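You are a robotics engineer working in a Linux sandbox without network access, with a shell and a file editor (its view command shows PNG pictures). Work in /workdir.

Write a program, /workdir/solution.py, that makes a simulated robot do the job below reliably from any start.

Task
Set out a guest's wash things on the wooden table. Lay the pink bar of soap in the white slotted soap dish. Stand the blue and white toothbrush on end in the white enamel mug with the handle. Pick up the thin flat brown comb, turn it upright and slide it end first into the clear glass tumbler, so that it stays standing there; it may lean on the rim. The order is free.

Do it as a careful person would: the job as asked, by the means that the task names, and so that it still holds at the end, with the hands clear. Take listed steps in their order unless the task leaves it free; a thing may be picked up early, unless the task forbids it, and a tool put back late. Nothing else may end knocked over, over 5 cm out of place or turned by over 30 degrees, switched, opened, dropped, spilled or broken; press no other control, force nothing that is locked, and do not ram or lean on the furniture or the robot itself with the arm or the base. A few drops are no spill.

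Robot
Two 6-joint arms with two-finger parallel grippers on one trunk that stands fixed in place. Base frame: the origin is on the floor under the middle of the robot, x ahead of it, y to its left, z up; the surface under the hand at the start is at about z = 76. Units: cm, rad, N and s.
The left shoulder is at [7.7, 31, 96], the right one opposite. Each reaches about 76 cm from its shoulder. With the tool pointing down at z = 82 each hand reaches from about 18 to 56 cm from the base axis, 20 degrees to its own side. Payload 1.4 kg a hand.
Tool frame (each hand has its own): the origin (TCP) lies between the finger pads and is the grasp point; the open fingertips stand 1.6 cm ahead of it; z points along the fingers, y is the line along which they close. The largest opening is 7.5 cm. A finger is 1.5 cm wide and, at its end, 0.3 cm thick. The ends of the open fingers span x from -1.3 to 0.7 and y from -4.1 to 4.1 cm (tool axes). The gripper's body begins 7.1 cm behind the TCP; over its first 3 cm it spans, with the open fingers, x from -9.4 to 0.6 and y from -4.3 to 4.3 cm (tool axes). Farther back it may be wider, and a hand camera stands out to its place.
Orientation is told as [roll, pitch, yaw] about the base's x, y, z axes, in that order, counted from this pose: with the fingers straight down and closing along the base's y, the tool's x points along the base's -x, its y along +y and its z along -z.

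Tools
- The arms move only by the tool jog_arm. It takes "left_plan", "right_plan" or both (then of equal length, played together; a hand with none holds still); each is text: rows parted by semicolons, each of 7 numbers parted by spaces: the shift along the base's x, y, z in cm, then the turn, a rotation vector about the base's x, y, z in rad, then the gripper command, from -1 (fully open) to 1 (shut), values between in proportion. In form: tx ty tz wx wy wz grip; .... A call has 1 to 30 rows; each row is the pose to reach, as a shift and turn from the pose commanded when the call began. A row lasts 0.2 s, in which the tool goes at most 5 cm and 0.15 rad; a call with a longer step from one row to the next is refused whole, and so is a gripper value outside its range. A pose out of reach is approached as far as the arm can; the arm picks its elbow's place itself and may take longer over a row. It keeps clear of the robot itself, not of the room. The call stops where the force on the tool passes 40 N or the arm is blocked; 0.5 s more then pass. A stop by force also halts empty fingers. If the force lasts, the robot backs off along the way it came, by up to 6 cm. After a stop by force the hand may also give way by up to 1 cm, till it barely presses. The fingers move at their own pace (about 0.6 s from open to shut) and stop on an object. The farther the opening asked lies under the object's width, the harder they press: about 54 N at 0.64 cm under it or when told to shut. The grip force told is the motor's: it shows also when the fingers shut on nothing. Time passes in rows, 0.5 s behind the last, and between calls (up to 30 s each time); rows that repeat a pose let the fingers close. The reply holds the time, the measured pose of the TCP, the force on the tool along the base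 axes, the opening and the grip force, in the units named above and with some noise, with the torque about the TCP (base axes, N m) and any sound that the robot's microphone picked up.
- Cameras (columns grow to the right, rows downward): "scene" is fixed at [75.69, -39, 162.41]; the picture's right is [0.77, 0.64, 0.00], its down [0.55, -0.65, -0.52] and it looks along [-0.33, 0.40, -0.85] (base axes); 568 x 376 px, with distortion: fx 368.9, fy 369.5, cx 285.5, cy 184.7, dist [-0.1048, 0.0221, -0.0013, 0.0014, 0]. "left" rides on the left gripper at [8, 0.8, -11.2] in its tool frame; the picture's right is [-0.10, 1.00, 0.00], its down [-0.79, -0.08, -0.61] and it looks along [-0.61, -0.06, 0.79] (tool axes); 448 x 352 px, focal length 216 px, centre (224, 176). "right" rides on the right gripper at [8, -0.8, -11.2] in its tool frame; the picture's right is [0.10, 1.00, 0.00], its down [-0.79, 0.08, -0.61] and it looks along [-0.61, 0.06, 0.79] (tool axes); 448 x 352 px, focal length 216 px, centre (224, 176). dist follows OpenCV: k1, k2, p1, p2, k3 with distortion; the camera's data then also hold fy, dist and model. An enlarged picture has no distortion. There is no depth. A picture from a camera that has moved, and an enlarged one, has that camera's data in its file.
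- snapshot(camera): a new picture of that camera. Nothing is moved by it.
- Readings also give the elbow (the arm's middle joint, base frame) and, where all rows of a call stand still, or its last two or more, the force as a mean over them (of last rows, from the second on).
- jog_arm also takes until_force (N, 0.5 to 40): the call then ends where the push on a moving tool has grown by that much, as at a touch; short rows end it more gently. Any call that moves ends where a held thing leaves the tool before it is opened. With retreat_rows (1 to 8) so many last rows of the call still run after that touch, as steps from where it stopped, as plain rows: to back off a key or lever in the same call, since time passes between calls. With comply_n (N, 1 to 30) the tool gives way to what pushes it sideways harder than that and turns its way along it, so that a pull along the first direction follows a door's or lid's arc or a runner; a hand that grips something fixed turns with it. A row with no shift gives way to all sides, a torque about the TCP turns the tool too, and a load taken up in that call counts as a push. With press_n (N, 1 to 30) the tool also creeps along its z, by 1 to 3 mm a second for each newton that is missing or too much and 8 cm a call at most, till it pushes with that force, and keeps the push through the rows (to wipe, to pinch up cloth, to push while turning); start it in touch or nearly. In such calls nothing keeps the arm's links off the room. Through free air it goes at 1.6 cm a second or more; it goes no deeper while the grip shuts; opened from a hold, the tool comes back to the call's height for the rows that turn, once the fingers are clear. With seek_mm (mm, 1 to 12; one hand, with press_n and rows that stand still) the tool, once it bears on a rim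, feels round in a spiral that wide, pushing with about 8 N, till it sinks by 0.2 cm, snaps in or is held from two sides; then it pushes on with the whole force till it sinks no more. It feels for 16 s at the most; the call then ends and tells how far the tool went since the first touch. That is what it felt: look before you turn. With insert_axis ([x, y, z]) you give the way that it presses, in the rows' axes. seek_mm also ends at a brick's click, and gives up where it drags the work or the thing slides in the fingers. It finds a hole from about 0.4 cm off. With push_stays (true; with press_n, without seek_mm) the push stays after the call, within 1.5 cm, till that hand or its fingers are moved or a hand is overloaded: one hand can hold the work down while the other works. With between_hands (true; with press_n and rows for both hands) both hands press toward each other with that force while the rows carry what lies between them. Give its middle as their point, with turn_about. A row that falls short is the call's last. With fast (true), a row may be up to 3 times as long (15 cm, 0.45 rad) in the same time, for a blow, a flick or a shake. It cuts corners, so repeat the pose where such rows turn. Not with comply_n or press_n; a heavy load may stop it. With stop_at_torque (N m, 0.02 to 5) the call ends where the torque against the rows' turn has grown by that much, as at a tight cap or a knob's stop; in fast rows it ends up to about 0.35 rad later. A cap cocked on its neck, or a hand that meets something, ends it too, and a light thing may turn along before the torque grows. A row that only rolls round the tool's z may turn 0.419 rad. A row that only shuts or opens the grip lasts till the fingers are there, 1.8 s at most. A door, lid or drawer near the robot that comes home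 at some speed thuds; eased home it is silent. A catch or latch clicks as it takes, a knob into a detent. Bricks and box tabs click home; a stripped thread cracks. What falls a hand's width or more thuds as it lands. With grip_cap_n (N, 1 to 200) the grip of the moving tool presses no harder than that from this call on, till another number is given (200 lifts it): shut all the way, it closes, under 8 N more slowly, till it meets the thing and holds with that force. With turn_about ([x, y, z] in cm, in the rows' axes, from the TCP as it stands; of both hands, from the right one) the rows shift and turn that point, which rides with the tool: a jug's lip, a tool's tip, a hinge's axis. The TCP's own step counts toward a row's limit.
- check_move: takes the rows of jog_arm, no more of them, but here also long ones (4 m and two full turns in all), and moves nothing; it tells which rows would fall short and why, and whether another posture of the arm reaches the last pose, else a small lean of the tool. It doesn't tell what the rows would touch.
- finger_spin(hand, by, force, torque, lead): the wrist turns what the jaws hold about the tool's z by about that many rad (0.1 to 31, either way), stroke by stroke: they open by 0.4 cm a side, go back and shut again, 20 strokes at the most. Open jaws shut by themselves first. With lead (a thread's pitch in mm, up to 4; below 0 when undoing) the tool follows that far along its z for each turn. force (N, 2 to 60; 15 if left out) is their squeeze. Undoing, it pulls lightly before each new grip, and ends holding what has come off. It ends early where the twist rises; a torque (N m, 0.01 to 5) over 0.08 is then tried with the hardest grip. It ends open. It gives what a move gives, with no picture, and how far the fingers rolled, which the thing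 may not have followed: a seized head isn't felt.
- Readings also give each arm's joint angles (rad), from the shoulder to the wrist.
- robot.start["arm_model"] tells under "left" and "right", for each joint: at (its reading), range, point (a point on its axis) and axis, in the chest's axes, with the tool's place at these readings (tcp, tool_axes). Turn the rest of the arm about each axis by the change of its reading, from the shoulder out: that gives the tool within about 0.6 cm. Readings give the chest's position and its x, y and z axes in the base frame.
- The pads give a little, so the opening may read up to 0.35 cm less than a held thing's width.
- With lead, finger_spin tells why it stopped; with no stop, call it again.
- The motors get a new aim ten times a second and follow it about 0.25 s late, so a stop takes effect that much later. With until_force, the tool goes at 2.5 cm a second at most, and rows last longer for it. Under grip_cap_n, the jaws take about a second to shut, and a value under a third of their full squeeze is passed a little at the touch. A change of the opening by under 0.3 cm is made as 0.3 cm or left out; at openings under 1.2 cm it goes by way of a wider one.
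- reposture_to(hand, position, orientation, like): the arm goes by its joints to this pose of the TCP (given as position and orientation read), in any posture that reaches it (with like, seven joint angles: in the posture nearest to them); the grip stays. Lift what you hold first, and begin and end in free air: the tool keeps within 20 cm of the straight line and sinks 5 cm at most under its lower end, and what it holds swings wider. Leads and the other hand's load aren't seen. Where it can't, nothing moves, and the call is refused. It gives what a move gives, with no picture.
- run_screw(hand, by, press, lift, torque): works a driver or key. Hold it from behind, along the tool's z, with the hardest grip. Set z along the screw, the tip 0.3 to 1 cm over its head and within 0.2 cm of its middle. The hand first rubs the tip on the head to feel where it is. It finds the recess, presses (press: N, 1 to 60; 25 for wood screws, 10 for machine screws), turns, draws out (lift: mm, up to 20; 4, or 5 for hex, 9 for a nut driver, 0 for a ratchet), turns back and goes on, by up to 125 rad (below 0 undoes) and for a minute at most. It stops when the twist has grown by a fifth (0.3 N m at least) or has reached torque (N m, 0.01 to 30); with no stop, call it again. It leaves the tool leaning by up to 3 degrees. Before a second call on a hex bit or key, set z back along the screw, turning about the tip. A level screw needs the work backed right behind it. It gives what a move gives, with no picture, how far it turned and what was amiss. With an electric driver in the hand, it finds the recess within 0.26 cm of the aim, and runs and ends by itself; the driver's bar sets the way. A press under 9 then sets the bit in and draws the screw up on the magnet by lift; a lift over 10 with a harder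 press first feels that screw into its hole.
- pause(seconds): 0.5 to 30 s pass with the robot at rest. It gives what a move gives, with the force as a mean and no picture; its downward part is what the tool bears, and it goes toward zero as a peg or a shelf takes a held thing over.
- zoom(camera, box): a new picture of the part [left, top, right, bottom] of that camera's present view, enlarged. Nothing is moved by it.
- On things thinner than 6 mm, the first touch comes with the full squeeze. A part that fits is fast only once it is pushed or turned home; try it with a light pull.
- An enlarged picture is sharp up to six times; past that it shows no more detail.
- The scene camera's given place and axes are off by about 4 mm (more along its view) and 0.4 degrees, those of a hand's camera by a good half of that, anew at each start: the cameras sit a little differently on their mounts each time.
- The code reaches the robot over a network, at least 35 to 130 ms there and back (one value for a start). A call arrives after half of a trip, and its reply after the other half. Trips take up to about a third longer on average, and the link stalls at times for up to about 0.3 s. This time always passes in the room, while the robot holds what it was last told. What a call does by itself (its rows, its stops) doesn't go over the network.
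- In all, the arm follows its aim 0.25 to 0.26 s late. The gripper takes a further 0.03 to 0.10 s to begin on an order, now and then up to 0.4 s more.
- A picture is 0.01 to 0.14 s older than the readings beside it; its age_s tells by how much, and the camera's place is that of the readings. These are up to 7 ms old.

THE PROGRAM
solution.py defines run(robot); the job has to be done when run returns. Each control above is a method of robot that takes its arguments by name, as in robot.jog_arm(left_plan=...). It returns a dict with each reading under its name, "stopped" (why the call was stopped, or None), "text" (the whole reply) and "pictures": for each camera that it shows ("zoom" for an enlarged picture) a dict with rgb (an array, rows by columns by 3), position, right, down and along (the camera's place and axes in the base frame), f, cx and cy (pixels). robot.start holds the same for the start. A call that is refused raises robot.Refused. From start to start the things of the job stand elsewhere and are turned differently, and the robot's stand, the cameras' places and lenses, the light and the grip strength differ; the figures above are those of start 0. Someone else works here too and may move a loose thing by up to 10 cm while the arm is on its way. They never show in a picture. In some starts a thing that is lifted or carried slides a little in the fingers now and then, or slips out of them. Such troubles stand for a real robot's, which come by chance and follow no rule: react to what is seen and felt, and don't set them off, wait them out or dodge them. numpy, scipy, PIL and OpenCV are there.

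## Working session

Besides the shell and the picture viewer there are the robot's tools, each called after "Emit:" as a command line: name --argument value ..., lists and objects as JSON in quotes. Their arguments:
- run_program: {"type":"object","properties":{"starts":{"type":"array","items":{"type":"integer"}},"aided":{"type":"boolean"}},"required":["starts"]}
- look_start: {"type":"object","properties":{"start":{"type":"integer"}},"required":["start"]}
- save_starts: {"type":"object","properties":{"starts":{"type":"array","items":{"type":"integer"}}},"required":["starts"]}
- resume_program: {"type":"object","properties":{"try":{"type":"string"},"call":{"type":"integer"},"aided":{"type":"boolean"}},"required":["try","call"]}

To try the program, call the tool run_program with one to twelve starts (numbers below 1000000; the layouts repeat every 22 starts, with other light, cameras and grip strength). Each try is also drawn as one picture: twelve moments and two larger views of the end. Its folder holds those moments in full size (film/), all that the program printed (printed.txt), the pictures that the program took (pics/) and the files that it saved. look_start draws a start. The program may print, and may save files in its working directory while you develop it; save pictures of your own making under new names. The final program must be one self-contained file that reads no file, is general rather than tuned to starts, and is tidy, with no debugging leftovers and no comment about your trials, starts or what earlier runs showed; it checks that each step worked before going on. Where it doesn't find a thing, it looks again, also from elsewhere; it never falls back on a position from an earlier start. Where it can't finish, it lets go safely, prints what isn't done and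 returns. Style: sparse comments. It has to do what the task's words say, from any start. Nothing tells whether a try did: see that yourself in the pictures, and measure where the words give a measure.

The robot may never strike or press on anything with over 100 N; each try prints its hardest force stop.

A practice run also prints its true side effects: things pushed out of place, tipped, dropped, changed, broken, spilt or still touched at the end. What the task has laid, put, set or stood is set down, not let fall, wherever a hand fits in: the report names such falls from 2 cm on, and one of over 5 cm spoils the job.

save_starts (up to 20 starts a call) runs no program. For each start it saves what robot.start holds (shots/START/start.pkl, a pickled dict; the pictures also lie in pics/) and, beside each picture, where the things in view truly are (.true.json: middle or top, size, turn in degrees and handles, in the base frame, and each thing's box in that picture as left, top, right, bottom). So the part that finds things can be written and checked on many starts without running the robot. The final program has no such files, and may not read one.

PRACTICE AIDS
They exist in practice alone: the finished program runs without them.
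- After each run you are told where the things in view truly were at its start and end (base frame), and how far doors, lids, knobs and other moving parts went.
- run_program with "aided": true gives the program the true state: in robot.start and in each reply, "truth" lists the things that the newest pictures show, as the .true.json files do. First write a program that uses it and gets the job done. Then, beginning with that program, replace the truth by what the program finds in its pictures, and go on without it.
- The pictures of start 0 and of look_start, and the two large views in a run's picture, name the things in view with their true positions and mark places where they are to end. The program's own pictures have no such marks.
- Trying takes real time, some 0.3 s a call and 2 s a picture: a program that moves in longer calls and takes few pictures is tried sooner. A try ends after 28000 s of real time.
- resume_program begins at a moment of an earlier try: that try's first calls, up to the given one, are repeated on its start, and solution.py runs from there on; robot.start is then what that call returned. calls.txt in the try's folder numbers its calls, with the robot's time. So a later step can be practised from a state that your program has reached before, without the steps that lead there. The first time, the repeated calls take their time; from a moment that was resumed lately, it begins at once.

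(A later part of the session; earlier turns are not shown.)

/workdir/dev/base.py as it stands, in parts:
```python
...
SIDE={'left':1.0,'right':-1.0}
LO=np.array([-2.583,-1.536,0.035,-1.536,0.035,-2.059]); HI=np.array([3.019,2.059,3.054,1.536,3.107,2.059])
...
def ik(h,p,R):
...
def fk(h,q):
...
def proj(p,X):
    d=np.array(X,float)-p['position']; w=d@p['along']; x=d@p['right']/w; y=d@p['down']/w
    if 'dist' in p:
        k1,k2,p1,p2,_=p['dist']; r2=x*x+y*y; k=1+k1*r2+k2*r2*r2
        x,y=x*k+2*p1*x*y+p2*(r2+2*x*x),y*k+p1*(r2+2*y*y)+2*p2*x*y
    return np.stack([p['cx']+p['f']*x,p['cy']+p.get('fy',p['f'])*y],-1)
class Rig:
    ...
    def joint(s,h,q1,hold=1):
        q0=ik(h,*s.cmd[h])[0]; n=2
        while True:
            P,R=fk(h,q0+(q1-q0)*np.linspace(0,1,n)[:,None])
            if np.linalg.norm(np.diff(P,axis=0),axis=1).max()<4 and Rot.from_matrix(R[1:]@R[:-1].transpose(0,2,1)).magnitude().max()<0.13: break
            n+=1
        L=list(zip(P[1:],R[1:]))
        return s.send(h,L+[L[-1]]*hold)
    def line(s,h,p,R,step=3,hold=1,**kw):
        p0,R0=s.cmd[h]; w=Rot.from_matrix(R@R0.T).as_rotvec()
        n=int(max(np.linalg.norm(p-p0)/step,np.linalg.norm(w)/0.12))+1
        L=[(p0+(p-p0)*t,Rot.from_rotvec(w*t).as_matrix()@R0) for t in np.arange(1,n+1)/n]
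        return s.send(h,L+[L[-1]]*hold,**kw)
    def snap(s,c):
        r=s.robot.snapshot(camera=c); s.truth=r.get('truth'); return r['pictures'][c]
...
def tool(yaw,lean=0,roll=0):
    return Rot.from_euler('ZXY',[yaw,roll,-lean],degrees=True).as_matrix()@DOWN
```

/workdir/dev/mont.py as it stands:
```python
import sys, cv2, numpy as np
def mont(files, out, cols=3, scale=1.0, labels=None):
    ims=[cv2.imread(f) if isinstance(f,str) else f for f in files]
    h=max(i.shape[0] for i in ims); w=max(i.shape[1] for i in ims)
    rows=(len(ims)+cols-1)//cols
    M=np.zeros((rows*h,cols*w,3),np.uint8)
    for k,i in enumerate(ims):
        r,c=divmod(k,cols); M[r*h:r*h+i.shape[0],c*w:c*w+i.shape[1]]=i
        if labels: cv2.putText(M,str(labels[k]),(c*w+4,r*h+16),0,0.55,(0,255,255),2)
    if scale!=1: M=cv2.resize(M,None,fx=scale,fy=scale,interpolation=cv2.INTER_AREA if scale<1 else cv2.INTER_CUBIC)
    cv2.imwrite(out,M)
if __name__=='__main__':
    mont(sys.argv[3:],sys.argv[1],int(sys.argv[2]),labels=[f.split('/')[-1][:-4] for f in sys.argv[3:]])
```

Emit:
run_program --starts '[20]' --aided true

```text
start 20: the program ran to its end; ended at 29 s after 28 calls; force stops 0; side effects: none; picture: runs/007_start20/film.png
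truly, at the start (base frame, cm): bar of soap middle [53.4, 15.1, 77.5], turned -103.0 degrees; soap dish top [58.2, 1.0, 77.0], turned 12.0 degrees; toothbrush middle [25.3, -20.4, 76.8], turned 38.0 degrees; comb middle [40.6, -10.4, 76.2], turned 68.0 degrees; sponge middle [50.0, 42.0, 77.6]; nail brush middle [48.0, 54.0, 77.7], turned -15.0 degrees; tumbler middle [51.7, -12.2, 80.6], turned -99.0 degrees; enamel mug middle [53.3, -31.6, 80.0], turned -155.0 degrees; wipes pack flap middle [37.7, -50.3, 79.7], turned to -0.0 degrees (shut 0.0, open 176.0); wipes pack middle [37.7, -50.4, 77.8], turned -170.0 degrees; wet wipe middle [37.8, -50.8, 78.3], its own corners [[45.8, -44.2, 78.3], [28.0, -47.2, 78.3], [28.7, -50.9, 78.4], [46.4, -47.9, 78.4]], 66% lying open; soap dish middle [58.2, 1.0, 77.2], turned 12.0 degrees
truly, at the end (base frame, cm): bar of soap middle [53.4, 15.1, 77.5], turned -103.0 degrees; soap dish top [58.2, 1.0, 77.0], turned 12.0 degrees; toothbrush middle [25.3, -20.4, 76.8], turned 38.0 degrees; comb middle [40.6, -10.4, 76.2], turned 68.0 degrees; tumbler middle [51.7, -12.2, 80.6], turned -99.0 degrees; soap dish middle [58.2, 1.0, 77.2], turned 12.0 degrees; enamel mug middle [53.3, -31.6, 80.0], turned -155.0 degrees; bottle cap middle [80.1, -11.2, 92.4], turned -87.0 degrees; wide lotion bottle middle [80.1, -11.2, 84.2], turned -87.0 degrees; face wash tube middle [80.3, -2.8, 83.3], turned -82.0 degrees; shampoo bottle lid middle [80.3, -21.6, 91.5], turned to -0.0 degrees (shut 0.0, open 150.0); tube cap middle [80.3, -2.8, 77.1], turned -82.0 degrees; nail brush middle [48.0, 54.0, 77.7], turned -15.0 degrees; shampoo bottle middle [80.3, -21.6, 83.3], turned -88.0 degrees; sponge middle [50.0, 42.0, 77.6]; plastic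 basket middle [78.4, 13.3, 80.0], turned -92.0 degrees
truly, parts that move: wipes pack flap turns from 0 (shut) to 176 (open) degrees: -0 at the start, -0 to -0 on the way, -0 at the end; shampoo bottle lid turns from 0 (shut) to 150 (open) degrees: -0 at the start, -0 to -0 on the way, -0 at the end
(1, 1) (np.float64(1.0881051546731273), array([0.32179162, 0.28499014, 1.77812269, 0.42296658, 1.12600898,
       0.97089485]))
(1, -1) (np.float64(0.25480277042033816), array([ 0.85776012,  0.25075856,  2.19301033, -0.2363431 ,  2.25218565,
       -1.80419723]))
(0, -1) (np.float64(1.20512799111426), array([ 0.53530966,  0.1813098 ,  1.8362964 ,  0.33087201,  1.42184447,
       -0.40624198]))
```

```bash
cd /workdir; cat > dev/t3.py <<'E'
import sys; sys.path.insert(0,'/workdir/dev')
from base import *
from mont import mont
d=pickle.load(open('runs/007_start20/data.pkl','rb')); h='right'; ims=[]
off=np.radians([0.08,0.58,0.21,-2.08,-0.16,-0.16]); G=Rot.from_rotvec(np.radians([-0.2,-1.12,-0.03])).as_matrix()
for k,(ax,r,z1,z2,hp) in enumerate(d):
    if k in (2,3): continue
    p,R=fk(h,np.delete(r[h+'_joint angles'],2)+off); p=G@(p-[40,0,76])+[40,0,76]+[-.14,.02,.3]; R=G@R
    for z,S,(a0,a1,b0,b1) in [(z1,15,(-19,15,-30,6)),(z2,45,(-7,4.3,-9,3))]:
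        if ax[0]==0: a0,a1=-(a1-a0)/2,(a1-a0)/2
        A,B=np.meshgrid(np.arange(a0,a1,1/S),np.arange(b0,b1,1/S))
        X=p+A[...,None]*R[:,0 if ax[0]==1 else 1]+B[...,None]*R[:,2]
        im=cv2.remap(z['rgb'],(proj(z,X)-.5).astype(np.float32),None,cv2.INTER_CUBIC)[...,::-1]
        im=(255*(im/255.)**0.55).astype(np.uint8).copy()
        st=5 if S==15 else 1
        for a in range(-20,21,st):
            for b in range(-30,7,st): cv2.circle(im,(int((a-a0)*S),int((b-b0)*S)),4 if a==b==0 else 1,(0,0,255),-1)
        ims.append(im)
mont(ims,'dev/m.png',4,0.9)
E
python3 dev/t3.py
```

```text
(no output)
```

View /workdir/dev/m.png

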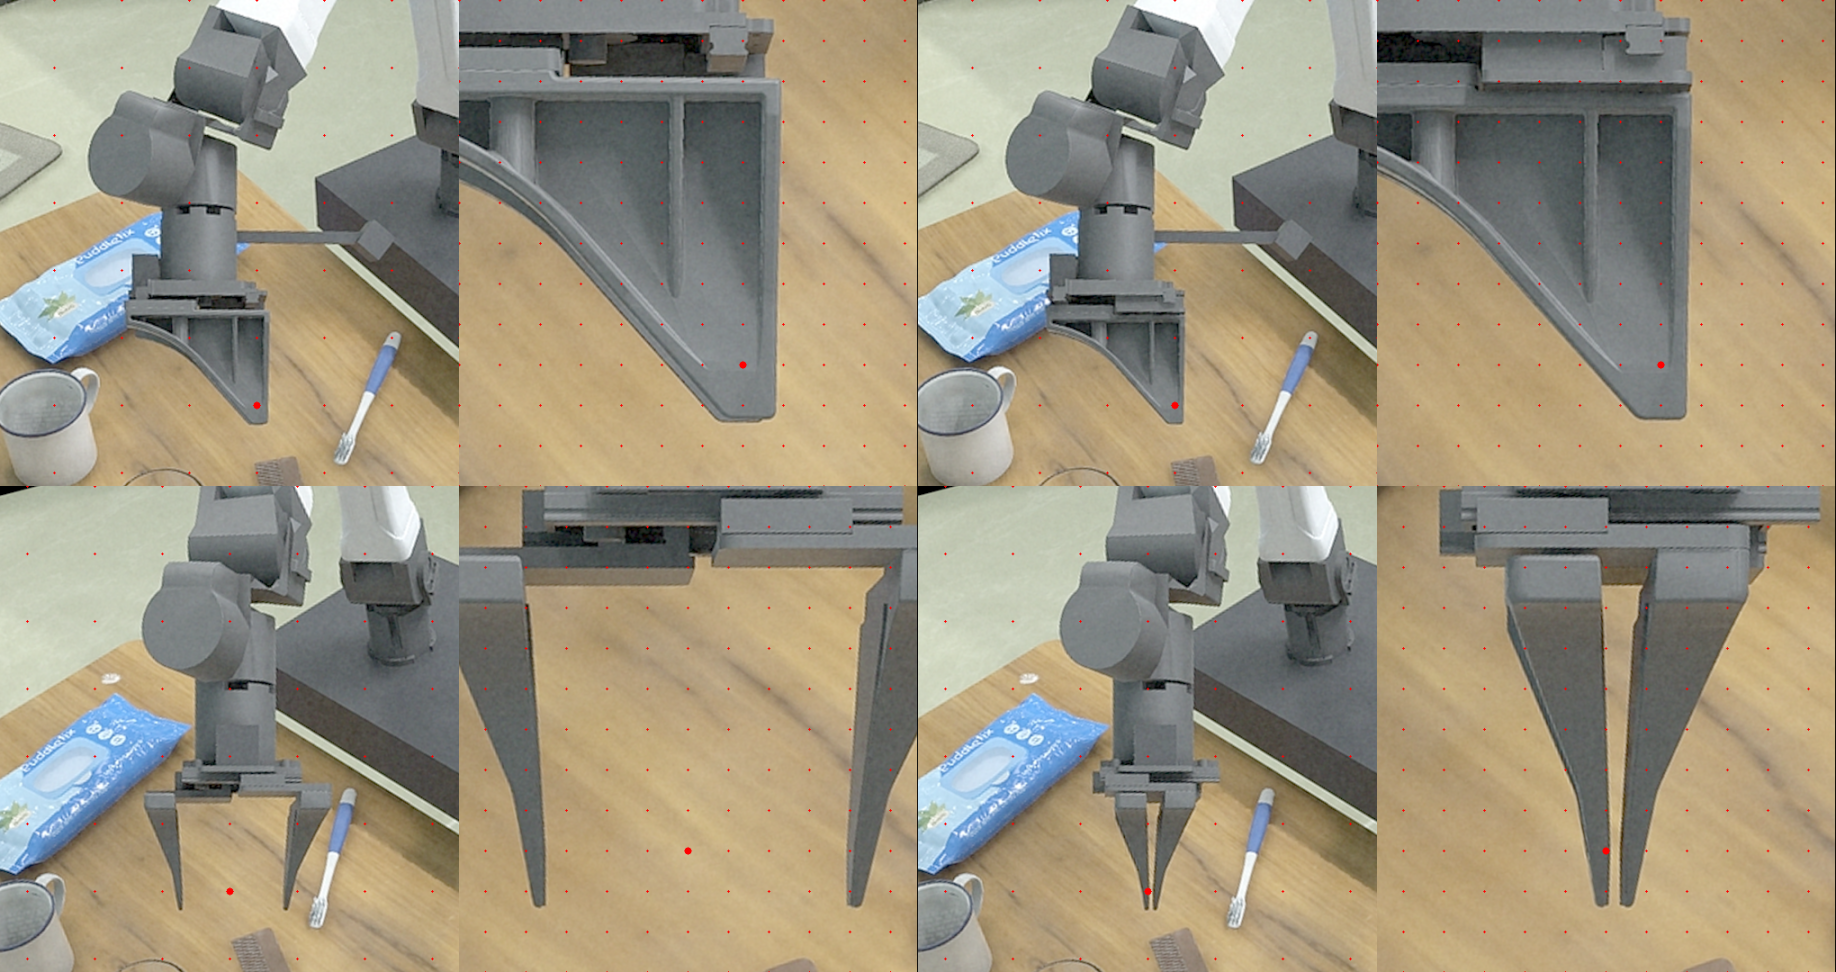

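```bash
cd /workdir; mkdir -p src; cat > src/a_geom.py <<'E'
"""Lay the soap in its dish, stand the toothbrush in the mug and the comb in the tumbler.

The scene camera maps the table. Hand pictures are matched to the wood grain of that map, which
calibrates the arms. Lengths are in cm, poses are 4 x 4 matrices in the frame of the map.
"""
import cv2
import numpy as np
from scipy import ndimage, optimize
from scipy.spatial.transform import Rotation

TABLE = 76.0
SIDES = {"left": 1.0, "right": -1.0}
UP = np.array([0.0, 0.0, 1.0])
DOWN = np.diag([-1.0, 1.0, -1.0, 1.0])
FULL_GAP = 7.5

JOINT_LOW = np.array([-2.583, -1.536, 0.035, -1.536, 0.035, -2.059])
JOINT_HIGH = np.array([3.019, 2.059, 3.054, 1.536, 3.107, 2.059])
UPPER_ARM, FOREARM, ELBOW_BEND, WRIST_LINK = 26.4, np.hypot(24.5, 6.0), np.arctan2(6.0, 24.5), 7.4
WRIST_TO_TCP = np.array([4.4, 0.0, 16.63])
FINGER_TIP = np.array([[0.6, 0.0, 1.55], [-0.7, 0.0, 1.55]])


class Trouble(Exception):
    """A step did not work out."""


# ---------------------------------------------------------------- geometry

def pose(position=(0.0, 0.0, 0.0), rotation=np.eye(3)):
    position, rotation = np.asarray(position, float), np.asarray(rotation, float)
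    out = np.zeros(np.broadcast_shapes(position.shape[:-1], rotation.shape[:-2]) + (4, 4))
    out[..., :3, :3], out[..., :3, 3], out[..., 3, 3] = rotation, position, 1.0
    return out


def shift(x=0.0, y=0.0, z=0.0):
    return pose(np.stack(np.broadcast_arrays(x, y, z), -1))


def turn(axis, angle):
    angle = np.asarray(angle, float)
    vectors = angle.reshape(-1, 1) * np.eye(3)["xyz".index(axis)]
    return pose(rotation=Rotation.from_rotvec(vectors).as_matrix().reshape(angle.shape + (3, 3)))


def inverse(t):
    r = np.swapaxes(t[..., :3, :3], -1, -2)
    return pose(-(r @ t[..., :3, 3:])[..., 0], r)


def apply(t, points):
    return points @ np.swapaxes(t[..., :3, :3], -1, -2) + t[..., None, :3, 3]


def from_vector(v):
    return pose(v[..., :3], Rotation.from_rotvec(v[..., 3:]).as_matrix())


def difference(a, b):
    """Shift and turn, about the fixed axes, that lead from pose b to pose a."""
    r = a[..., :3, :3] @ np.swapaxes(b[..., :3, :3], -1, -2)
    return np.concatenate([a[..., :3, 3] - b[..., :3, 3], Rotation.from_matrix(r).as_rotvec()], -1)


def displaced(t, v):
    return pose(t[:3, 3] + v[..., :3], Rotation.from_rotvec(v[..., 3:]).as_matrix() @ t[:3, :3])


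def between(a, b, count):
    return displaced(a, np.linspace(0, 1, count + 1)[1:, None] * difference(b, a))


def grid(*axes):
    return np.stack(np.meshgrid(*axes, indexing="ij"), -1).reshape(-1, len(axes)).astype(float)


def norm(v):
    return np.linalg.norm(v, axis=-1)


# ---------------------------------------------------------------- kinematics

def chain(side, q):
    """Tool pose and the balls (centres, radii) that cover the links."""
    sin, cos = (lambda a: np.sin(a)[..., None]), (lambda a: np.cos(a)[..., None])
    swing, bend, roll = -side * q[..., 0], side * (q[..., 4] - np.pi / 2), -side * q[..., 5]
    out = cos(swing) * [1, 0, 0] + sin(swing) * [0, 1, 0]
    across = np.cross(UP, out)
    slope = q[..., 1] + q[..., 2]
    pitch = slope - np.pi / 2 + q[..., 3]
    shoulder = np.array([6.0, 30.0 * side, 96.0]) + 2.0 * out
    elbow = shoulder + UPPER_ARM * (sin(q[..., 1]) * out + cos(q[..., 1]) * UP)
    wrist = elbow + FOREARM * (sin(slope - ELBOW_BEND) * out + cos(slope - ELBOW_BEND) * UP)
    link, inward = cos(pitch) * out - sin(pitch) * UP, -sin(pitch) * out - cos(pitch) * UP
    centre = wrist + WRIST_LINK * link
    z = cos(bend) * link + sin(bend) * across
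    x = cos(roll) * inward + sin(roll) * np.cross(z, inward)
    rotation = np.stack([x, np.cross(z, x), z], -1)
    knee = wrist - 21.0 * (sin(slope) * out + cos(slope) * UP)
    balls = [(shoulder - 7.0 * UP - 2.0 * out, 4.5)]
    balls += [(shoulder + (elbow - shoulder) * t, 4.6) for t in np.linspace(0, 1, 6)]
    balls += [(knee + (wrist - knee) * t, 4.3) for t in np.linspace(0, 1, 6)]
    balls += [(centre - 4.5 * inward, 4.3), (centre, 3.7), (centre + 3.5 * z, 3.2), (centre + 6.5 * z, 3.2)]
    return (pose(centre + rotation @ WRIST_TO_TCP, rotation),
            np.stack([b[0] for b in balls], -2), np.array([b[1] for b in balls]))


def solve(side, tool):
    """Joint angles for a tool pose, and the room (rad) that is left to the nearest limit."""
    x, y, z = (tool[..., :3, i] for i in range(3))
    centre = tool[..., :3, 3] - tool[..., :3, :3] @ WRIST_TO_TCP - [6.0, 30.0 * side, 96.0]
    swing = np.arctan2(centre[..., 1], centre[..., 0])
    c, s = np.cos(swing), np.sin(swing)
    pitch = np.arctan2(-z[..., 2], z[..., 0] * c + z[..., 1] * s)
    bend = np.arcsin(np.clip(z[..., 1] * c - z[..., 0] * s, -1, 1))
    reach = norm(centre[..., :2]) - 2.0 - WRIST_LINK * np.cos(pitch)
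    rise = centre[..., 2] + WRIST_LINK * np.sin(pitch)
    fold = np.arccos(np.clip((reach ** 2 + rise ** 2 - UPPER_ARM ** 2 - FOREARM ** 2)
                             / (2 * UPPER_ARM * FOREARM), -1, 1))
    lift = np.arctan2(reach, rise) - np.arctan2(FOREARM * np.sin(fold), UPPER_ARM + FOREARM * np.cos(fold))
    inward = np.stack([-np.sin(pitch) * c, -np.sin(pitch) * s, -np.cos(pitch)], -1)
    roll = np.arctan2(-(inward * y).sum(-1), (inward * x).sum(-1))
    q = np.stack([-side * swing, lift, fold + ELBOW_BEND, pitch - lift - fold - ELBOW_BEND + np.pi / 2,
                  np.pi / 2 + side * bend, -side * roll], -1)
    room = np.minimum(q - JOINT_LOW, JOINT_HIGH - q).min(-1)
    return q, np.minimum(room, 0.6 * (fold - 0.2))


def hand_balls(gap):
    """Balls (centres, radii) in the tool frame that cover the fingers, the gripper and its camera."""
    finger = [(0.3, 1.15, 0.35), (-0.4, 1.15, 0.35), (0.2, 0.2, 0.45), (-1.1, 0.2, 0.45), (0.1, -1.0, 0.55),
              (-1.0, -1.0, 0.55), (-2.1, -1.0, 0.55), (-0.1, -2.4, 0.8), (-1.6, -2.4, 0.8), (-3.1, -2.4, 0.8),
              (-0.4, -4.2, 1.15), (-2.4, -4.2, 1.15), (-4.4, -4.2, 1.15), (-0.6, -6.2, 1.5), (-3.2, -6.2, 1.5),
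              (-5.8, -6.0, 1.5), (-8.2, -6.7, 1.5)]
    balls = [(x, s * (gap / 2 + 0.8 * r - 0.12), z, r) for x, z, r in finger for s in (-1, 1)]
    balls += [(x, y, -8.2, 1.7) for x in (-8.2, -5.7, -3.1, -0.6) for y in (-3.3, -1.1, 1.1, 3.3)]
    balls += [(8.7, 0.0, -12.1, 2.2), (5.4, 0.0, -12.3, 1.4), (2.7, 0.0, -12.3, 1.4), (0.0, 0.0, -12.3, 1.4)]
    balls = np.array(balls)
    return balls[:, :3], balls[:, 3]

E
cat > dev/e3.py <<'E'
def run(robot):
    g=Rig(robot); out={'start':robot.start,'tiles':[],'shots':[]}
    PARK=np.array([-1.45,-0.15,1.85,1.2,np.pi/2,0])
    for h in SIDE:
        p,R=g.pose(h)
        if p[2]<95: g.line(h,p+[6,0,12],R)
        g.joint(h,PARK)
    sc=g.snap('scene'); out['scene']=sc; out['parked']=g.last
    P=np.array([[x,y,76] for x in np.linspace(12,84,20) for y in np.linspace(-55,50,20)]); uv=proj(sc,P)
    zoom=np.linalg.norm(sc['position']-[45,0,76])/sc['f']/0.11
    w,hh=568/zoom,376/zoom
    lo=np.clip(uv.min(0),0,[568,376]); hi=np.clip(uv.max(0),0,[568,376])
    for y in np.linspace(lo[1],hi[1]-hh,int(np.ceil((hi[1]-lo[1]-hh)/(0.9*hh)))+1):
        for x in np.linspace(lo[0],hi[0]-w,int(np.ceil((hi[0]-lo[0]-w)/(0.9*w)))+1):
            if ((uv>[x,y])&(uv<[x+w,y+hh])).all(1).sum()>3: out['tiles'].append(g.zoom([x,y,x+w,y+hh]))
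    for h in SIDE:
        s=SIDE[h]
        for x,y,z,yaw,lean in [(25,22,101,-10,0),(36,8,99,-85,-15),(52,12,99,-20,20),(44,22,97,65,5)]:
            q,sl=ik(h,np.array([x,y*s,z*1.]),tool(yaw*s,lean))
            assert sl>1 and (q>LO+.05).all() and (q<HI-.05).all(),(x,q,sl)
            g.joint(h,q)
            out['shots'].append((h,g.cmd[h],g.last,g.snap(h)))
        g.joint(h,PARK)
    out['end']=g.snap('scene'); out['truth']=g.truth
    pickle.dump(out,open('data.pkl','wb'))
E
python3 -c "
import sys; sys.path.insert(0,'dev')
from base import *
np.set_printoptions(precision=2,suppress=True)
for h in SIDE:
  s=SIDE[h]; print(fk(h,[-1.45,-0.15,1.85,1.2,np.pi/2,0])[0])
  for x,y,z,yaw,lean in [(25,22,101,-10,0),(36,8,99,-85,-15),(52,12,99,-20,20),(44,22,97,65,5)]: print(ik(h,np.array([x,y*s,z*1.]),tool(yaw*s,lean)))
"; cat dev/base.py dev/e3.py > solution.py
```

```text
[  8.96  54.42 100.51]
(array([ 0.36, -0.08,  1.78,  1.44,  1.57,  0.18]), np.float64(14.63364012466645))
(array([ 0.78,  0.77,  0.79,  1.78,  1.74, -0.68]), np.float64(1.9639089496239208))
(array([0.37, 0.87, 0.53, 1.39, 1.58, 0.02]), np.float64(0.5387801156577368))
(array([0.14, 0.48, 1.25, 1.38, 1.65, 1.27]), np.float64(6.4354954418157035))
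[  8.96 -54.42 100.51]
(array([ 0.36, -0.08,  1.78,  1.44,  1.57,  0.18]), np.float64(14.63364012466645))
(array([ 0.78,  0.77,  0.79,  1.78,  1.74, -0.68]), np.float64(1.9639089496239208))
(array([0.37, 0.87, 0.53, 1.39, 1.58, 0.02]), np.float64(0.5387801156577368))
(array([0.14, 0.48, 1.25, 1.38, 1.65, 1.27]), np.float64(6.4354954418157035))
```

```bash
cd /workdir; sed -i 's/\[(25,22,101,-10,0),(36,8,99,-85,-15),(52,12,99,-20,20),(44,22,97,65,5)\]/[(25,22,101,-10,0),(33,12,97,-95,-5),(50,14,98,-20,22),(42,22,97,65,12)]/' dev/e3.py; python3 -c "
import sys; sys.path.insert(0,'dev')
from base import *
np.set_printoptions(precision=2,suppress=True)
for h in SIDE:
  s=SIDE[h]
  for x,y,z,yaw,lean in [(25,22,101,-10,0),(33,12,97,-95,-5),(50,14,98,-20,22),(42,22,97,65,12)]: print(ik(h,np.array([x,y*s,z*1.]),tool(yaw*s,lean)))
"; cat dev/base.py dev/e3.py > solution.py
```

```text
(array([ 0.36, -0.08,  1.78,  1.44,  1.57,  0.18]), np.float64(14.63364012466645))
(array([ 0.73,  0.34,  1.48,  1.37,  1.64, -0.92]), np.float64(9.667077933447011))
(array([ 0.35,  0.61,  1.04,  1.11,  1.57, -0.  ]), np.float64(4.0422075585446535))
(array([0.2 , 0.37, 1.41, 1.32, 1.77, 1.33]), np.float64(8.521861303678392))
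(array([ 0.36, -0.08,  1.78,  1.44,  1.57,  0.18]), np.float64(14.63364012466645))
(array([ 0.73,  0.34,  1.48,  1.37,  1.64, -0.92]), np.float64(9.667077933447011))
(array([ 0.35,  0.61,  1.04,  1.11,  1.57, -0.  ]), np.float64(4.0422075585446535))
(array([0.2 , 0.37, 1.41, 1.32, 1.77, 1.33]), np.float64(8.521861303678392))
```

Emit:
run_program --starts '[1,3,6,8,9,10,11,12,15,16,17,19]' --aided true

```text
start 1: the program ran to its end; ended at 44 s after 28 calls; force stops 0; side effects: none; picture: runs/008_start1/film.png
truly, at the start (base frame, cm): bar of soap middle [33.2, 22.0, 77.5], turned -90.0 degrees; soap dish top [56.4, 9.8, 77.0], turned 5.0 degrees; toothbrush middle [23.0, -34.3, 76.8], turned -90.0 degrees; mug top [54.5, -7.4, 76.4], turned 34.0 degrees; comb middle [32.4, 11.3, 76.2], turned 12.0 degrees; tumbler top [32.2, -15.5, 77.2], turned -116.0 degrees; tumbler middle [32.2, -15.5, 80.6], turned -116.0 degrees; soap dish middle [56.4, 9.8, 77.2], turned 5.0 degrees; enamel mug middle [55.7, -6.6, 80.0], turned 34.0 degrees; wipes pack flap middle [42.7, -50.3, 79.7], turned to -0.0 degrees (shut 0.0, open 176.0); wipes pack middle [42.7, -50.4, 77.8], turned -170.0 degrees; wet wipe middle [42.8, -50.8, 78.3], its own corners [[50.8, -44.2, 78.3], [33.0, -47.2, 78.3], [33.7, -50.9, 78.4], [51.4, -47.9, 78.4]], 66% lying open; sponge middle [55.0, 42.0, 77.6]
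truly, at the end (base frame, cm): bar of soap middle [33.2, 22.0, 77.5], turned -90.0 degrees; soap dish top [56.4, 9.8, 77.0], turned 5.0 degrees; toothbrush middle [23.0, -34.3, 76.8], turned -90.0 degrees; mug top [54.5, -7.4, 76.4], turned 34.0 degrees; comb middle [32.4, 11.3, 76.2], turned 12.0 degrees; wipes pack flap middle [42.7, -50.3, 79.7], turned to -0.0 degrees (shut 0.0, open 176.0); wet wipe middle [42.8, -50.8, 78.3], its own corners [[50.8, -44.2, 78.3], [33.0, -47.2, 78.3], [33.7, -50.9, 78.4], [51.4, -47.9, 78.4]], 66% lying open; wipes pack middle [42.7, -50.4, 77.8], turned -170.0 degrees
truly, parts that move: wipes pack flap turns from 0 (shut) to 176 (open) degrees: -0 at the start, -0 to -0 on the way, -0 at the end; shampoo bottle lid turns from 0 (shut) to 150 (open) degrees: -0 at the start, -0 to -0 on the way, -0 at the end

start 3: the program ran to its end; ended at 41 s after 26 calls; force stops 0; side effects: none; picture: runs/008_start3/film.png
truly, at the start (base frame, cm): bar of soap middle [51.7, 10.5, 77.5], turned -121.0 degrees; soap dish top [58.9, -2.3, 77.0], turned 16.0 degrees; toothbrush middle [24.9, -35.1, 76.8], turned 116.0 degrees; comb middle [25.7, 9.3, 76.2], turned 152.0 degrees; tumbler top [29.2, -16.8, 77.2], turned 10.0 degrees; tumbler middle [29.2, -16.8, 80.6], turned 10.0 degrees; nail brush middle [48.0, 49.0, 77.7], turned -15.0 degrees; sponge middle [50.0, 37.0, 77.6]; enamel mug middle [62.2, -24.2, 80.0], turned 95.0 degrees; soap dish middle [58.9, -2.3, 77.2], turned 16.0 degrees; wipes pack flap middle [37.7, -55.3, 79.7], turned to -0.0 degrees (shut 0.0, open 176.0); wipes pack middle [37.7, -55.4, 77.8], turned -170.0 degrees; waste tub middle [63.0, 55.0, 81.3], turned -90.0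 degrees
truly, at the end (base frame, cm): bar of soap middle [51.7, 10.5, 77.5], turned -121.0 degrees; soap dish top [58.9, -2.3, 77.0], turned 16.0 degrees; toothbrush middle [24.9, -35.1, 76.8], turned 116.0 degrees; comb middle [25.7, 9.3, 76.2], turned 152.0 degrees; wipes pack flap middle [37.7, -55.3, 79.7], turned to -0.0 degrees (shut 0.0, open 176.0); wet wipe middle [37.8, -55.8, 78.3], its own corners [[45.8, -49.2, 78.3], [28.0, -52.2, 78.3], [28.7, -55.9, 78.4], [46.4, -52.9, 78.4]], 66% lying open; wipes pack middle [37.7, -55.4, 77.8], turned -170.0 degrees; tumbler middle [29.2, -16.8, 80.6], turned 10.0 degrees
truly, parts that move: wipes pack flap turns from 0 (shut) to 176 (open) degrees: -0 at the start, -0 to -0 on the way, -0 at the end; shampoo bottle lid turns from 0 (shut) to 150 (open) degrees: -0 at the start, -0 to -0 on the way, -0 at the end

start 6: the program ran to its end; ended at 40 s after 28 calls; force stops 0; side effects: none; picture: runs/008_start6/film.png
truly, at the start (base frame, cm): bar of soap middle [57.9, 30.3, 77.5], turned 149.0 degrees; soap dish top [64.6, 8.3, 77.0], turned 128.0 degrees; toothbrush middle [50.7, -27.4, 76.8], turned -69.0 degrees; comb middle [33.5, 8.8, 76.2], turned 71.0 degrees; tumbler middle [52.5, -7.9, 80.6], turned 137.0 degrees; nail brush middle [53.0, 54.0, 77.7], turned -15.0 degrees; sponge middle [55.0, 42.0, 77.6]; wipes pack flap middle [42.7, -50.3, 79.7], turned to -0.0 degrees (shut 0.0, open 176.0); wipes pack middle [42.7, -50.4, 77.8], turned -170.0 degrees; wet wipe middle [42.8, -50.8, 78.3], its own corners [[50.8, -44.2, 78.3], [33.0, -47.2, 78.3], [33.7, -50.9, 78.4], [51.4, -47.9, 78.4]], 66% lying open
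truly, at the end (base frame, cm): bar of soap middle [57.9, 30.3, 77.5], turned 149.0 degrees; soap dish top [64.6, 8.3, 77.0], turned 128.0 degrees; toothbrush middle [50.7, -27.4, 76.8], turned -69.0 degrees; comb middle [33.5, 8.8, 76.2], turned 71.0 degrees; wipes pack flap middle [42.7, -50.3, 79.7], turned to -0.0 degrees (shut 0.0, open 176.0); wet wipe middle [42.8, -50.8, 78.3], its own corners [[50.8, -44.2, 78.3], [33.0, -47.2, 78.3], [33.7, -50.9, 78.4], [51.4, -47.9, 78.4]], 66% lying open; wipes pack middle [42.7, -50.4, 77.8], turned -170.0 degrees
truly, parts that move: wipes pack flap turns from 0 (shut) to 176 (open) degrees: -0 at the start, -0 to -0 on the way, -0 at the end; shampoo bottle lid turns from 0 (shut) to 150 (open) degrees: -0 at the start, -0 to -0 on the way, -0 at the end

start 8: the program ran to its end; ended at 42 s after 26 calls; force stops 0; side effects: none; picture: runs/008_start8/film.png
truly, at the start (base frame, cm): bar of soap middle [43.9, 26.0, 77.5], turned 90.0 degrees; soap dish top [56.9, 20.5, 77.0], turned 9.0 degrees; toothbrush middle [22.8, -27.3, 76.8], turned -89.0 degrees; comb middle [25.7, 17.3, 76.2], turned 4.0 degrees; tumbler top [26.5, 2.5, 77.2], turned -35.0 degrees; tumbler middle [26.5, 2.5, 80.6], turned -35.0 degrees; enamel mug middle [53.3, -1.1, 80.0], turned 96.0 degrees; soap dish middle [56.9, 20.5, 77.2], turned 9.0 degrees; sponge middle [50.0, 37.0, 77.6]; nail brush middle [48.0, 49.0, 77.7], turned -15.0 degrees
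truly, at the end (base frame, cm): bar of soap middle [43.9, 26.0, 77.5], turned 90.0 degrees; soap dish top [56.9, 20.5, 77.0], turned 9.0 degrees; toothbrush middle [22.8, -27.3, 76.8], turned -89.0 degrees; comb middle [25.7, 17.3, 76.2], turned 4.0 degrees; tumbler top [26.5, 2.5, 77.2], turned -35.0 degrees; wipes pack flap middle [37.7, -55.3, 79.7], turned to -0.0 degrees (shut 0.0, open 176.0); wet wipe middle [37.8, -55.8, 78.3], its own corners [[45.8, -49.2, 78.3], [28.0, -52.2, 78.3], [28.7, -55.9, 78.4], [46.4, -52.9, 78.4]], 66% lying open; wipes pack middle [37.7, -55.3, 77.8], turned -170.0 degrees
truly, parts that move: wipes pack flap turns from 0 (shut) to 176 (open) degrees: -0 at the start, -0 to -0 on the way, -0 at the end; shampoo bottle lid turns from 0 (shut) to 150 (open) degrees: -0 at the start, -0 to -0 on the way, -0 at the end

start 9: the program ran to its end; ended at 41 s after 26 calls; force stops 0; side effects: none; picture: runs/008_start9/film.png
truly, at the start (base frame, cm): bar of soap middle [50.8, 27.2, 77.5], turned 73.0 degrees; soap dish top [55.9, 13.3, 77.0], turned 163.0 degrees; toothbrush middle [28.5, -27.4, 76.8], turned 37.0 degrees; comb middle [38.6, 19.3, 76.2], turned 96.0 degrees; tumbler top [30.5, 2.6, 77.2], turned -137.0 degrees; tumbler middle [30.5, 2.6, 80.6], turned -137.0 degrees; enamel mug middle [50.2, -10.1, 80.0], turned -52.0 degrees; nail brush middle [48.0, 54.0, 77.7], turned -15.0 degrees; sponge middle [50.0, 42.0, 77.6]; soap dish middle [55.9, 13.3, 77.2], turned 163.0 degrees; wipes pack flap middle [37.7, -50.3, 79.7], turned to -0.0 degrees (shut 0.0, open 176.0); wipes pack middle [37.7, -50.4, 77.8], turned -170.0 degrees; wet wipe middle [37.8, -50.8, 78.3], its own corners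 [[45.8, -44.2, 78.3], [28.0, -47.2, 78.3], [28.7, -50.9, 78.4], [46.4, -47.9, 78.4]], 66% lying open; waste tub middle [63.0, 60.0, 81.3], turned -90.0 degrees
truly, at the end (base frame, cm): bar of soap middle [50.8, 27.2, 77.5], turned 73.0 degrees; soap dish top [55.9, 13.3, 77.0], turned 163.0 degrees; toothbrush middle [28.5, -27.4, 76.8], turned 37.0 degrees; comb middle [38.6, 19.3, 76.2], turned 96.0 degrees; tumbler top [30.5, 2.6, 77.2], turned -137.0 degrees; wipes pack flap middle [37.7, -50.3, 79.7], turned to -0.0 degrees (shut 0.0, open 176.0); wet wipe middle [37.8, -50.8, 78.3], its own corners [[45.8, -44.2, 78.3], [28.0, -47.2, 78.3], [28.7, -50.9, 78.4], [46.4, -47.9, 78.4]], 66% lying open; wipes pack middle [37.7, -50.4, 77.8], turned -170.0 degrees
truly, parts that move: wipes pack flap turns from 0 (shut) to 176 (open) degrees: -0 at the start, -0 to -0 on the way, -0 at the end; shampoo bottle lid turns from 0 (shut) to 150 (open) degrees: -0 at the start, -0 to -0 on the way, -0 at the end

start 10: the program ran to its end; ended at 42 s after 31 calls; force stops 0; side effects: none; picture: runs/008_start10/film.png
truly, at the start (base frame, cm): bar of soap middle [60.1, 24.5, 77.5], turned 117.0 degrees; soap dish top [58.6, 0.8, 77.0], turned 127.0 degrees; toothbrush middle [23.9, -25.1, 76.8], turned -13.0 degrees; mug top [57.8, -28.3, 76.4], turned 174.0 degrees; comb middle [31.8, 3.3, 76.2], turned -85.0 degrees; tumbler top [44.3, 4.4, 77.2], turned -18.0 degrees; nail brush middle [48.0, 49.0, 77.7], turned -15.0 degrees; enamel mug middle [56.3, -28.2, 80.0], turned 174.0 degrees; sponge middle [50.0, 37.0, 77.6]; tumbler middle [44.3, 4.4, 80.6], turned -18.0 degrees; soap dish middle [58.6, 0.8, 77.2], turned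 127.0 degrees; wipes pack flap middle [37.7, -55.3, 79.7], turned to -0.0 degrees (shut 0.0, open 176.0); wipes pack middle [37.7, -55.4, 77.8], turned -170.0 degrees; wet wipe middle [37.8, -55.8, 78.3], its own corners [[45.8, -49.2, 78.3], [28.0, -52.2, 78.3], [28.7, -55.9, 78.4], [46.4, -52.9, 78.4]], 66% lying open; waste tub middle [63.0, 55.0, 81.3], turned -90.0 degrees
truly, at the end (base frame, cm): bar of soap middle [60.1, 24.5, 77.5], turned 117.0 degrees; soap dish top [58.6, 0.8, 77.0], turned 127.0 degrees; toothbrush middle [23.9, -25.1, 76.8], turned -13.0 degrees; mug top [57.8, -28.3, 76.4], turned 174.0 degrees; comb middle [31.8, 3.3, 76.2], turned -85.0 degrees; wipes pack flap middle [37.7, -55.3, 79.7], turned to -0.0 degrees (shut 0.0, open 176.0); wet wipe middle [37.8, -55.8, 78.3], its own corners [[45.8, -49.2, 78.3], [28.0, -52.2, 78.3], [28.7, -55.9, 78.4], [46.4, -52.9, 78.4]], 66% lying open; wipes pack middle [37.7, -55.4, 77.8], turned -170.0 degrees; nail brush middle [48.0, 49.0, 77.7], turned -15.0 degrees
truly, parts that move: wipes pack flap turns from 0 (shut) to 176 (open) degrees: -0 at the start, -0 to -0 on the way, -0 at the end; shampoo bottle lid turns from 0 (shut) to 150 (open) degrees: -0 at the start, -0 to -0 on the way, -0 at the end

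start 11: the program ran to its end; ended at 35 s after 28 calls; force stops 0; side effects: none; picture: runs/008_start11/film.png
truly, at the start (base frame, cm): bar of soap middle [41.5, 26.8, 77.5], turned 112.0 degrees; soap dish top [49.0, 12.5, 77.0], turned 180.0 degrees; toothbrush middle [21.9, -25.1, 76.8], turned 111.0 degrees; mug top [40.0, -13.1, 76.4], turned 65.0 degrees; comb middle [25.4, 12.5, 76.2], turned 29.0 degrees; tumbler top [19.9, -7.3, 77.2], turned -93.0 degrees; wipes pack flap middle [37.7, -50.3, 79.7], turned to -0.0 degrees (shut 0.0, open 176.0); wipes pack middle [37.7, -50.3, 77.8], turned -170.0 degrees; wet wipe middle [37.8, -50.8, 78.3], its own corners [[45.8, -44.2, 78.3], [28.0, -47.2, 78.3], [28.7, -50.9, 78.4], [46.4, -47.9, 78.4]], 66% lying open; enamel mug middle [40.6, -11.7, 80.0], turned 65.0 degrees; tumbler middle [19.9, -7.3, 80.6], turned -93.0 degrees; sponge middle [50.0, 42.0, 77.6]; soap dish middle [49.0, 12.5, 77.2], turned 180.0 degrees; nail brush middle [48.0, 54.0, 77.7], turned -15.0 degrees
truly, at the end (base frame, cm): bar of soap middle [41.5, 26.8, 77.5], turned 112.0 degrees; soap dish top [49.0, 12.5, 77.0], turned 180.0 degrees; toothbrush middle [21.9, -25.1, 76.8], turned 111.0 degrees; comb middle [25.4, 12.5, 76.2], turned 29.0 degrees; tumbler top [19.9, -7.3, 77.2], turned -93.0 degrees; wipes pack flap middle [37.7, -50.3, 79.7], turned to -0.0 degrees (shut 0.0, open 176.0); wet wipe middle [37.8, -50.8, 78.3], its own corners [[45.8, -44.2, 78.3], [28.0, -47.2, 78.3], [28.7, -50.9, 78.4], [46.4, -47.9, 78.4]], 66% lying open; wipes pack middle [37.7, -50.3, 77.8], turned -170.0 degrees; sponge middle [50.0, 42.0, 77.6]; nail brush middle [48.0, 54.0, 77.7], turned -15.0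 degrees; enamel mug middle [40.6, -11.7, 80.0], turned 65.0 degrees; tumbler middle [19.9, -7.3, 80.6], turned -93.0 degrees; soap dish middle [49.0, 12.5, 77.2], turned 180.0 degrees
truly, parts that move: wipes pack flap turns from 0 (shut) to 176 (open) degrees: -0 at the start, -0 to -0 on the way, -0 at the end; shampoo bottle lid turns from 0 (shut) to 150 (open) degrees: -0 at the start, -0 to -0 on the way, -0 at the end

start 12: the program ran to its end; ended at 42 s after 28 calls; force stops 0; side effects: none; picture: runs/008_start12/film.png
truly, at the start (base frame, cm): bar of soap middle [47.1, 22.0, 77.5], turned 136.0 degrees; soap dish top [55.1, 7.3, 77.0], turned -123.0 degrees; toothbrush middle [34.8, -13.0, 76.8], turned -78.0 degrees; comb middle [29.5, 19.4, 76.2], turned 66.0 degrees; tumbler middle [43.2, -11.0, 80.6], turned -180.0 degrees; enamel mug middle [58.0, -20.5, 80.0], turned 124.0 degrees; soap dish middle [55.1, 7.3, 77.2], turned -123.0 degrees; nail brush middle [53.0, 54.0, 77.7], turned -15.0 degrees; sponge middle [55.0, 42.0, 77.6]; wipes pack flap middle [42.7, -50.3, 79.7], turned to -0.0 degrees (shut 0.0, open 176.0)
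truly, at the end (base frame, cm): bar of soap middle [47.1, 22.0, 77.5], turned 136.0 degrees; soap dish top [55.1, 7.3, 77.0], turned -123.0 degrees; toothbrush middle [34.8, -13.0, 76.8], turned -78.0 degrees; comb middle [29.5, 19.4, 76.2], turned 66.0 degrees; wipes pack flap middle [42.7, -50.3, 79.7], turned to -0.0 degrees (shut 0.0, open 176.0); wet wipe middle [42.8, -50.8, 78.3], its own corners [[50.8, -44.2, 78.3], [33.0, -47.2, 78.3], [33.7, -50.9, 78.4], [51.4, -47.9, 78.4]], 66% lying open; wipes pack middle [42.7, -50.3, 77.8], turned -170.0 degrees
truly, parts that move: wipes pack flap turns from 0 (shut) to 176 (open) degrees: -0 at the start, -0 to -0 on the way, -0 at the end; shampoo bottle lid turns from 0 (shut) to 150 (open) degrees: -0 at the start, -0 to -0 on the way, -0 at the end

start 15: the program ran to its end; ended at 43 s after 28 calls; force stops 0; side effects: none; picture: runs/008_start15/film.png
truly, at the start (base frame, cm): bar of soap middle [46.4, 22.0, 77.5], turned -90.0 degrees; soap dish top [67.3, 5.5, 77.0], turned 104.0 degrees; toothbrush middle [44.2, -20.8, 76.8], turned 100.0 degrees; mug top [61.3, -12.3, 76.4], turned -116.0 degrees; comb middle [38.2, 14.1, 76.2], turned -79.0 degrees; tumbler middle [39.7, -4.9, 80.6], turned 3.0 degrees; enamel mug middle [60.6, -13.7, 80.0], turned -116.0 degrees
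truly, at the end (base frame, cm): bar of soap middle [46.4, 22.0, 77.5], turned -90.0 degrees; soap dish top [67.3, 5.5, 77.0], turned 104.0 degrees; toothbrush middle [44.2, -20.8, 76.8], turned 100.0 degrees; mug top [61.3, -12.3, 76.4], turned -116.0 degrees; comb middle [38.2, 14.1, 76.2], turned -79.0 degrees
truly, parts that move: wipes pack flap turns from 0 (shut) to 176 (open) degrees: -0 at the start, -0 to -0 on the way, -0 at the end

start 16: the program ran to its end; ended at 43 s after 26 calls; force stops 0; side effects: none; picture: runs/008_start16/film.png
truly, at the start (base frame, cm): bar of soap middle [31.4, 17.0, 77.5], turned -90.0 degrees; soap dish top [53.6, 1.7, 77.0], turned -41.0 degrees; toothbrush middle [22.7, -28.0, 76.8], turned -126.0 degrees; comb middle [22.2, 7.7, 76.2], turned 94.0 degrees; tumbler top [23.2, -12.1, 77.2], turned -72.0 degrees; tumbler middle [23.2, -12.1, 80.6], turned -72.0 degrees; enamel mug middle [51.0, -17.6, 80.0], turned 160.0 degrees; soap dish middle [53.6, 1.7, 77.2], turned -41.0 degrees; wipes pack flap middle [37.7, -55.3, 79.7], turned to -0.0 degrees (shut 0.0, open 176.0); wipes pack middle [37.7, -55.4, 77.8], turned -170.0 degrees; wet wipe middle [37.8, -55.8, 78.3], its own corners [[45.8, -49.2, 78.3], [28.0, -52.2, 78.3], [28.7, -55.9, 78.4], [46.4, -52.9, 78.4]], 66% lying open; sponge middle [50.0, 37.0, 77.6]
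truly, at the end (base frame, cm): bar of soap middle [31.4, 17.0, 77.5], turned -90.0 degrees; soap dish top [53.6, 1.7, 77.0], turned -41.0 degrees; toothbrush middle [22.7, -28.0, 76.8], turned -126.0 degrees; comb middle [22.2, 7.7, 76.2], turned 94.0 degrees; wipes pack flap middle [37.7, -55.3, 79.7], turned to -0.0 degrees (shut 0.0, open 176.0); wet wipe middle [37.8, -55.8, 78.3], its own corners [[45.8, -49.2, 78.3], [28.0, -52.2, 78.3], [28.7, -55.9, 78.4], [46.4, -52.9, 78.4]], 66% lying open; wipes pack middle [37.7, -55.4, 77.8], turned -170.0 degrees
truly, parts that move: wipes pack flap turns from 0 (shut) to 176 (open) degrees: -0 at the start, -0 to -0 on the way, -0 at the end; shampoo bottle lid turns from 0 (shut) to 150 (open) degrees: -0 at the start, -0 to -0 on the way, -0 at the end

start 17: the program ran to its end; ended at 43 s after 26 calls; force stops 0; side effects: none; picture: runs/008_start17/film.png
truly, at the start (base frame, cm): bar of soap middle [51.4, 15.6, 77.5], turned -15.0 degrees; soap dish top [68.5, 7.4, 77.0], turned -33.0 degrees; toothbrush middle [32.9, -17.0, 76.8], turned 172.0 degrees; comb middle [33.2, 16.2, 76.2], turned 72.0 degrees; tumbler middle [38.9, -8.5, 80.6], turned 83.0 degrees; enamel mug middle [51.9, -5.8, 80.0], turned 105.0 degrees; nail brush middle [58.0, 54.0, 77.7], turned -15.0 degrees; sponge middle [60.0, 42.0, 77.6]; soap dish middle [68.5, 7.4, 77.2], turned -33.0 degrees
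truly, at the end (base frame, cm): bar of soap middle [51.4, 15.6, 77.5], turned -15.0 degrees; soap dish top [68.5, 7.4, 77.0], turned -33.0 degrees; toothbrush middle [32.9, -17.0, 76.8], turned 172.0 degrees; comb middle [33.2, 16.2, 76.2], turned 72.0 degrees
truly, parts that move: wipes pack flap turns from 0 (shut) to 176 (open) degrees: -0 at the start, -0 to -0 on the way, -0 at the end; shampoo bottle lid turns from 0 (shut) to 150 (open) degrees: -0 at the start, -0 to -0 on the way, -0 at the end

start 19: the program ran to its end; ended at 41 s after 26 calls; force stops 0; side effects: none; picture: runs/008_start19/film.png
truly, at the start (base frame, cm): bar of soap middle [57.3, 23.2, 77.5], turned -148.0 degrees; soap dish top [51.2, -11.6, 77.0], turned -90.0 degrees; toothbrush middle [39.4, -30.5, 76.8], turned -135.0 degrees; comb middle [34.8, 18.1, 76.2], turned 61.0 degrees; tumbler top [28.8, -13.4, 77.2], turned -54.0 degrees; tumbler middle [28.8, -13.4, 80.6], turned -54.0 degrees; soap dish middle [51.2, -11.6, 77.2], turned -90.0 degrees; nail brush middle [53.0, 54.0, 77.7], turned -15.0 degrees; sponge middle [55.0, 42.0, 77.6]; enamel mug middle [65.4, -16.6, 80.0], turned -60.0 degrees; wipes pack flap middle [42.7, -50.3, 79.7], turned to -0.0 degrees (shut 0.0, open 176.0); wipes pack middle [42.7, -50.4, 77.8], turned -170.0 degrees; wet wipe middle [42.8, -50.8, 78.3], its own corners [[50.8, -44.2, 78.3], [33.0, -47.2, 78.3], [33.7, -50.9, 78.4], [51.4, -47.9, 78.4]], 66% lying open
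truly, at the end (base frame, cm): bar of soap middle [57.3, 23.2, 77.5], turned -148.0 degrees; soap dish top [51.2, -11.6, 77.0], turned -90.0 degrees; toothbrush middle [39.4, -30.5, 76.8], turned -135.0 degrees; comb middle [34.8, 18.1, 76.2], turned 61.0 degrees; wipes pack flap middle [42.7, -50.3, 79.7], turned to -0.0 degrees (shut 0.0, open 176.0); wet wipe middle [42.8, -50.8, 78.3], its own corners [[50.8, -44.2, 78.3], [33.0, -47.2, 78.3], [33.7, -50.9, 78.4], [51.4, -47.9, 78.4]], 66% lying open; wipes pack middle [42.7, -50.4, 77.8], turned -170.0 degrees
truly, parts that move: wipes pack flap turns from 0 (shut) to 176 (open) degrees: -0 at the start, -0 to -0 on the way, -0 at the end; shampoo bottle lid turns from 0 (shut) to 150 (open) degrees: -0 at the start, -0 to -0 on the way, -0 at the end
```

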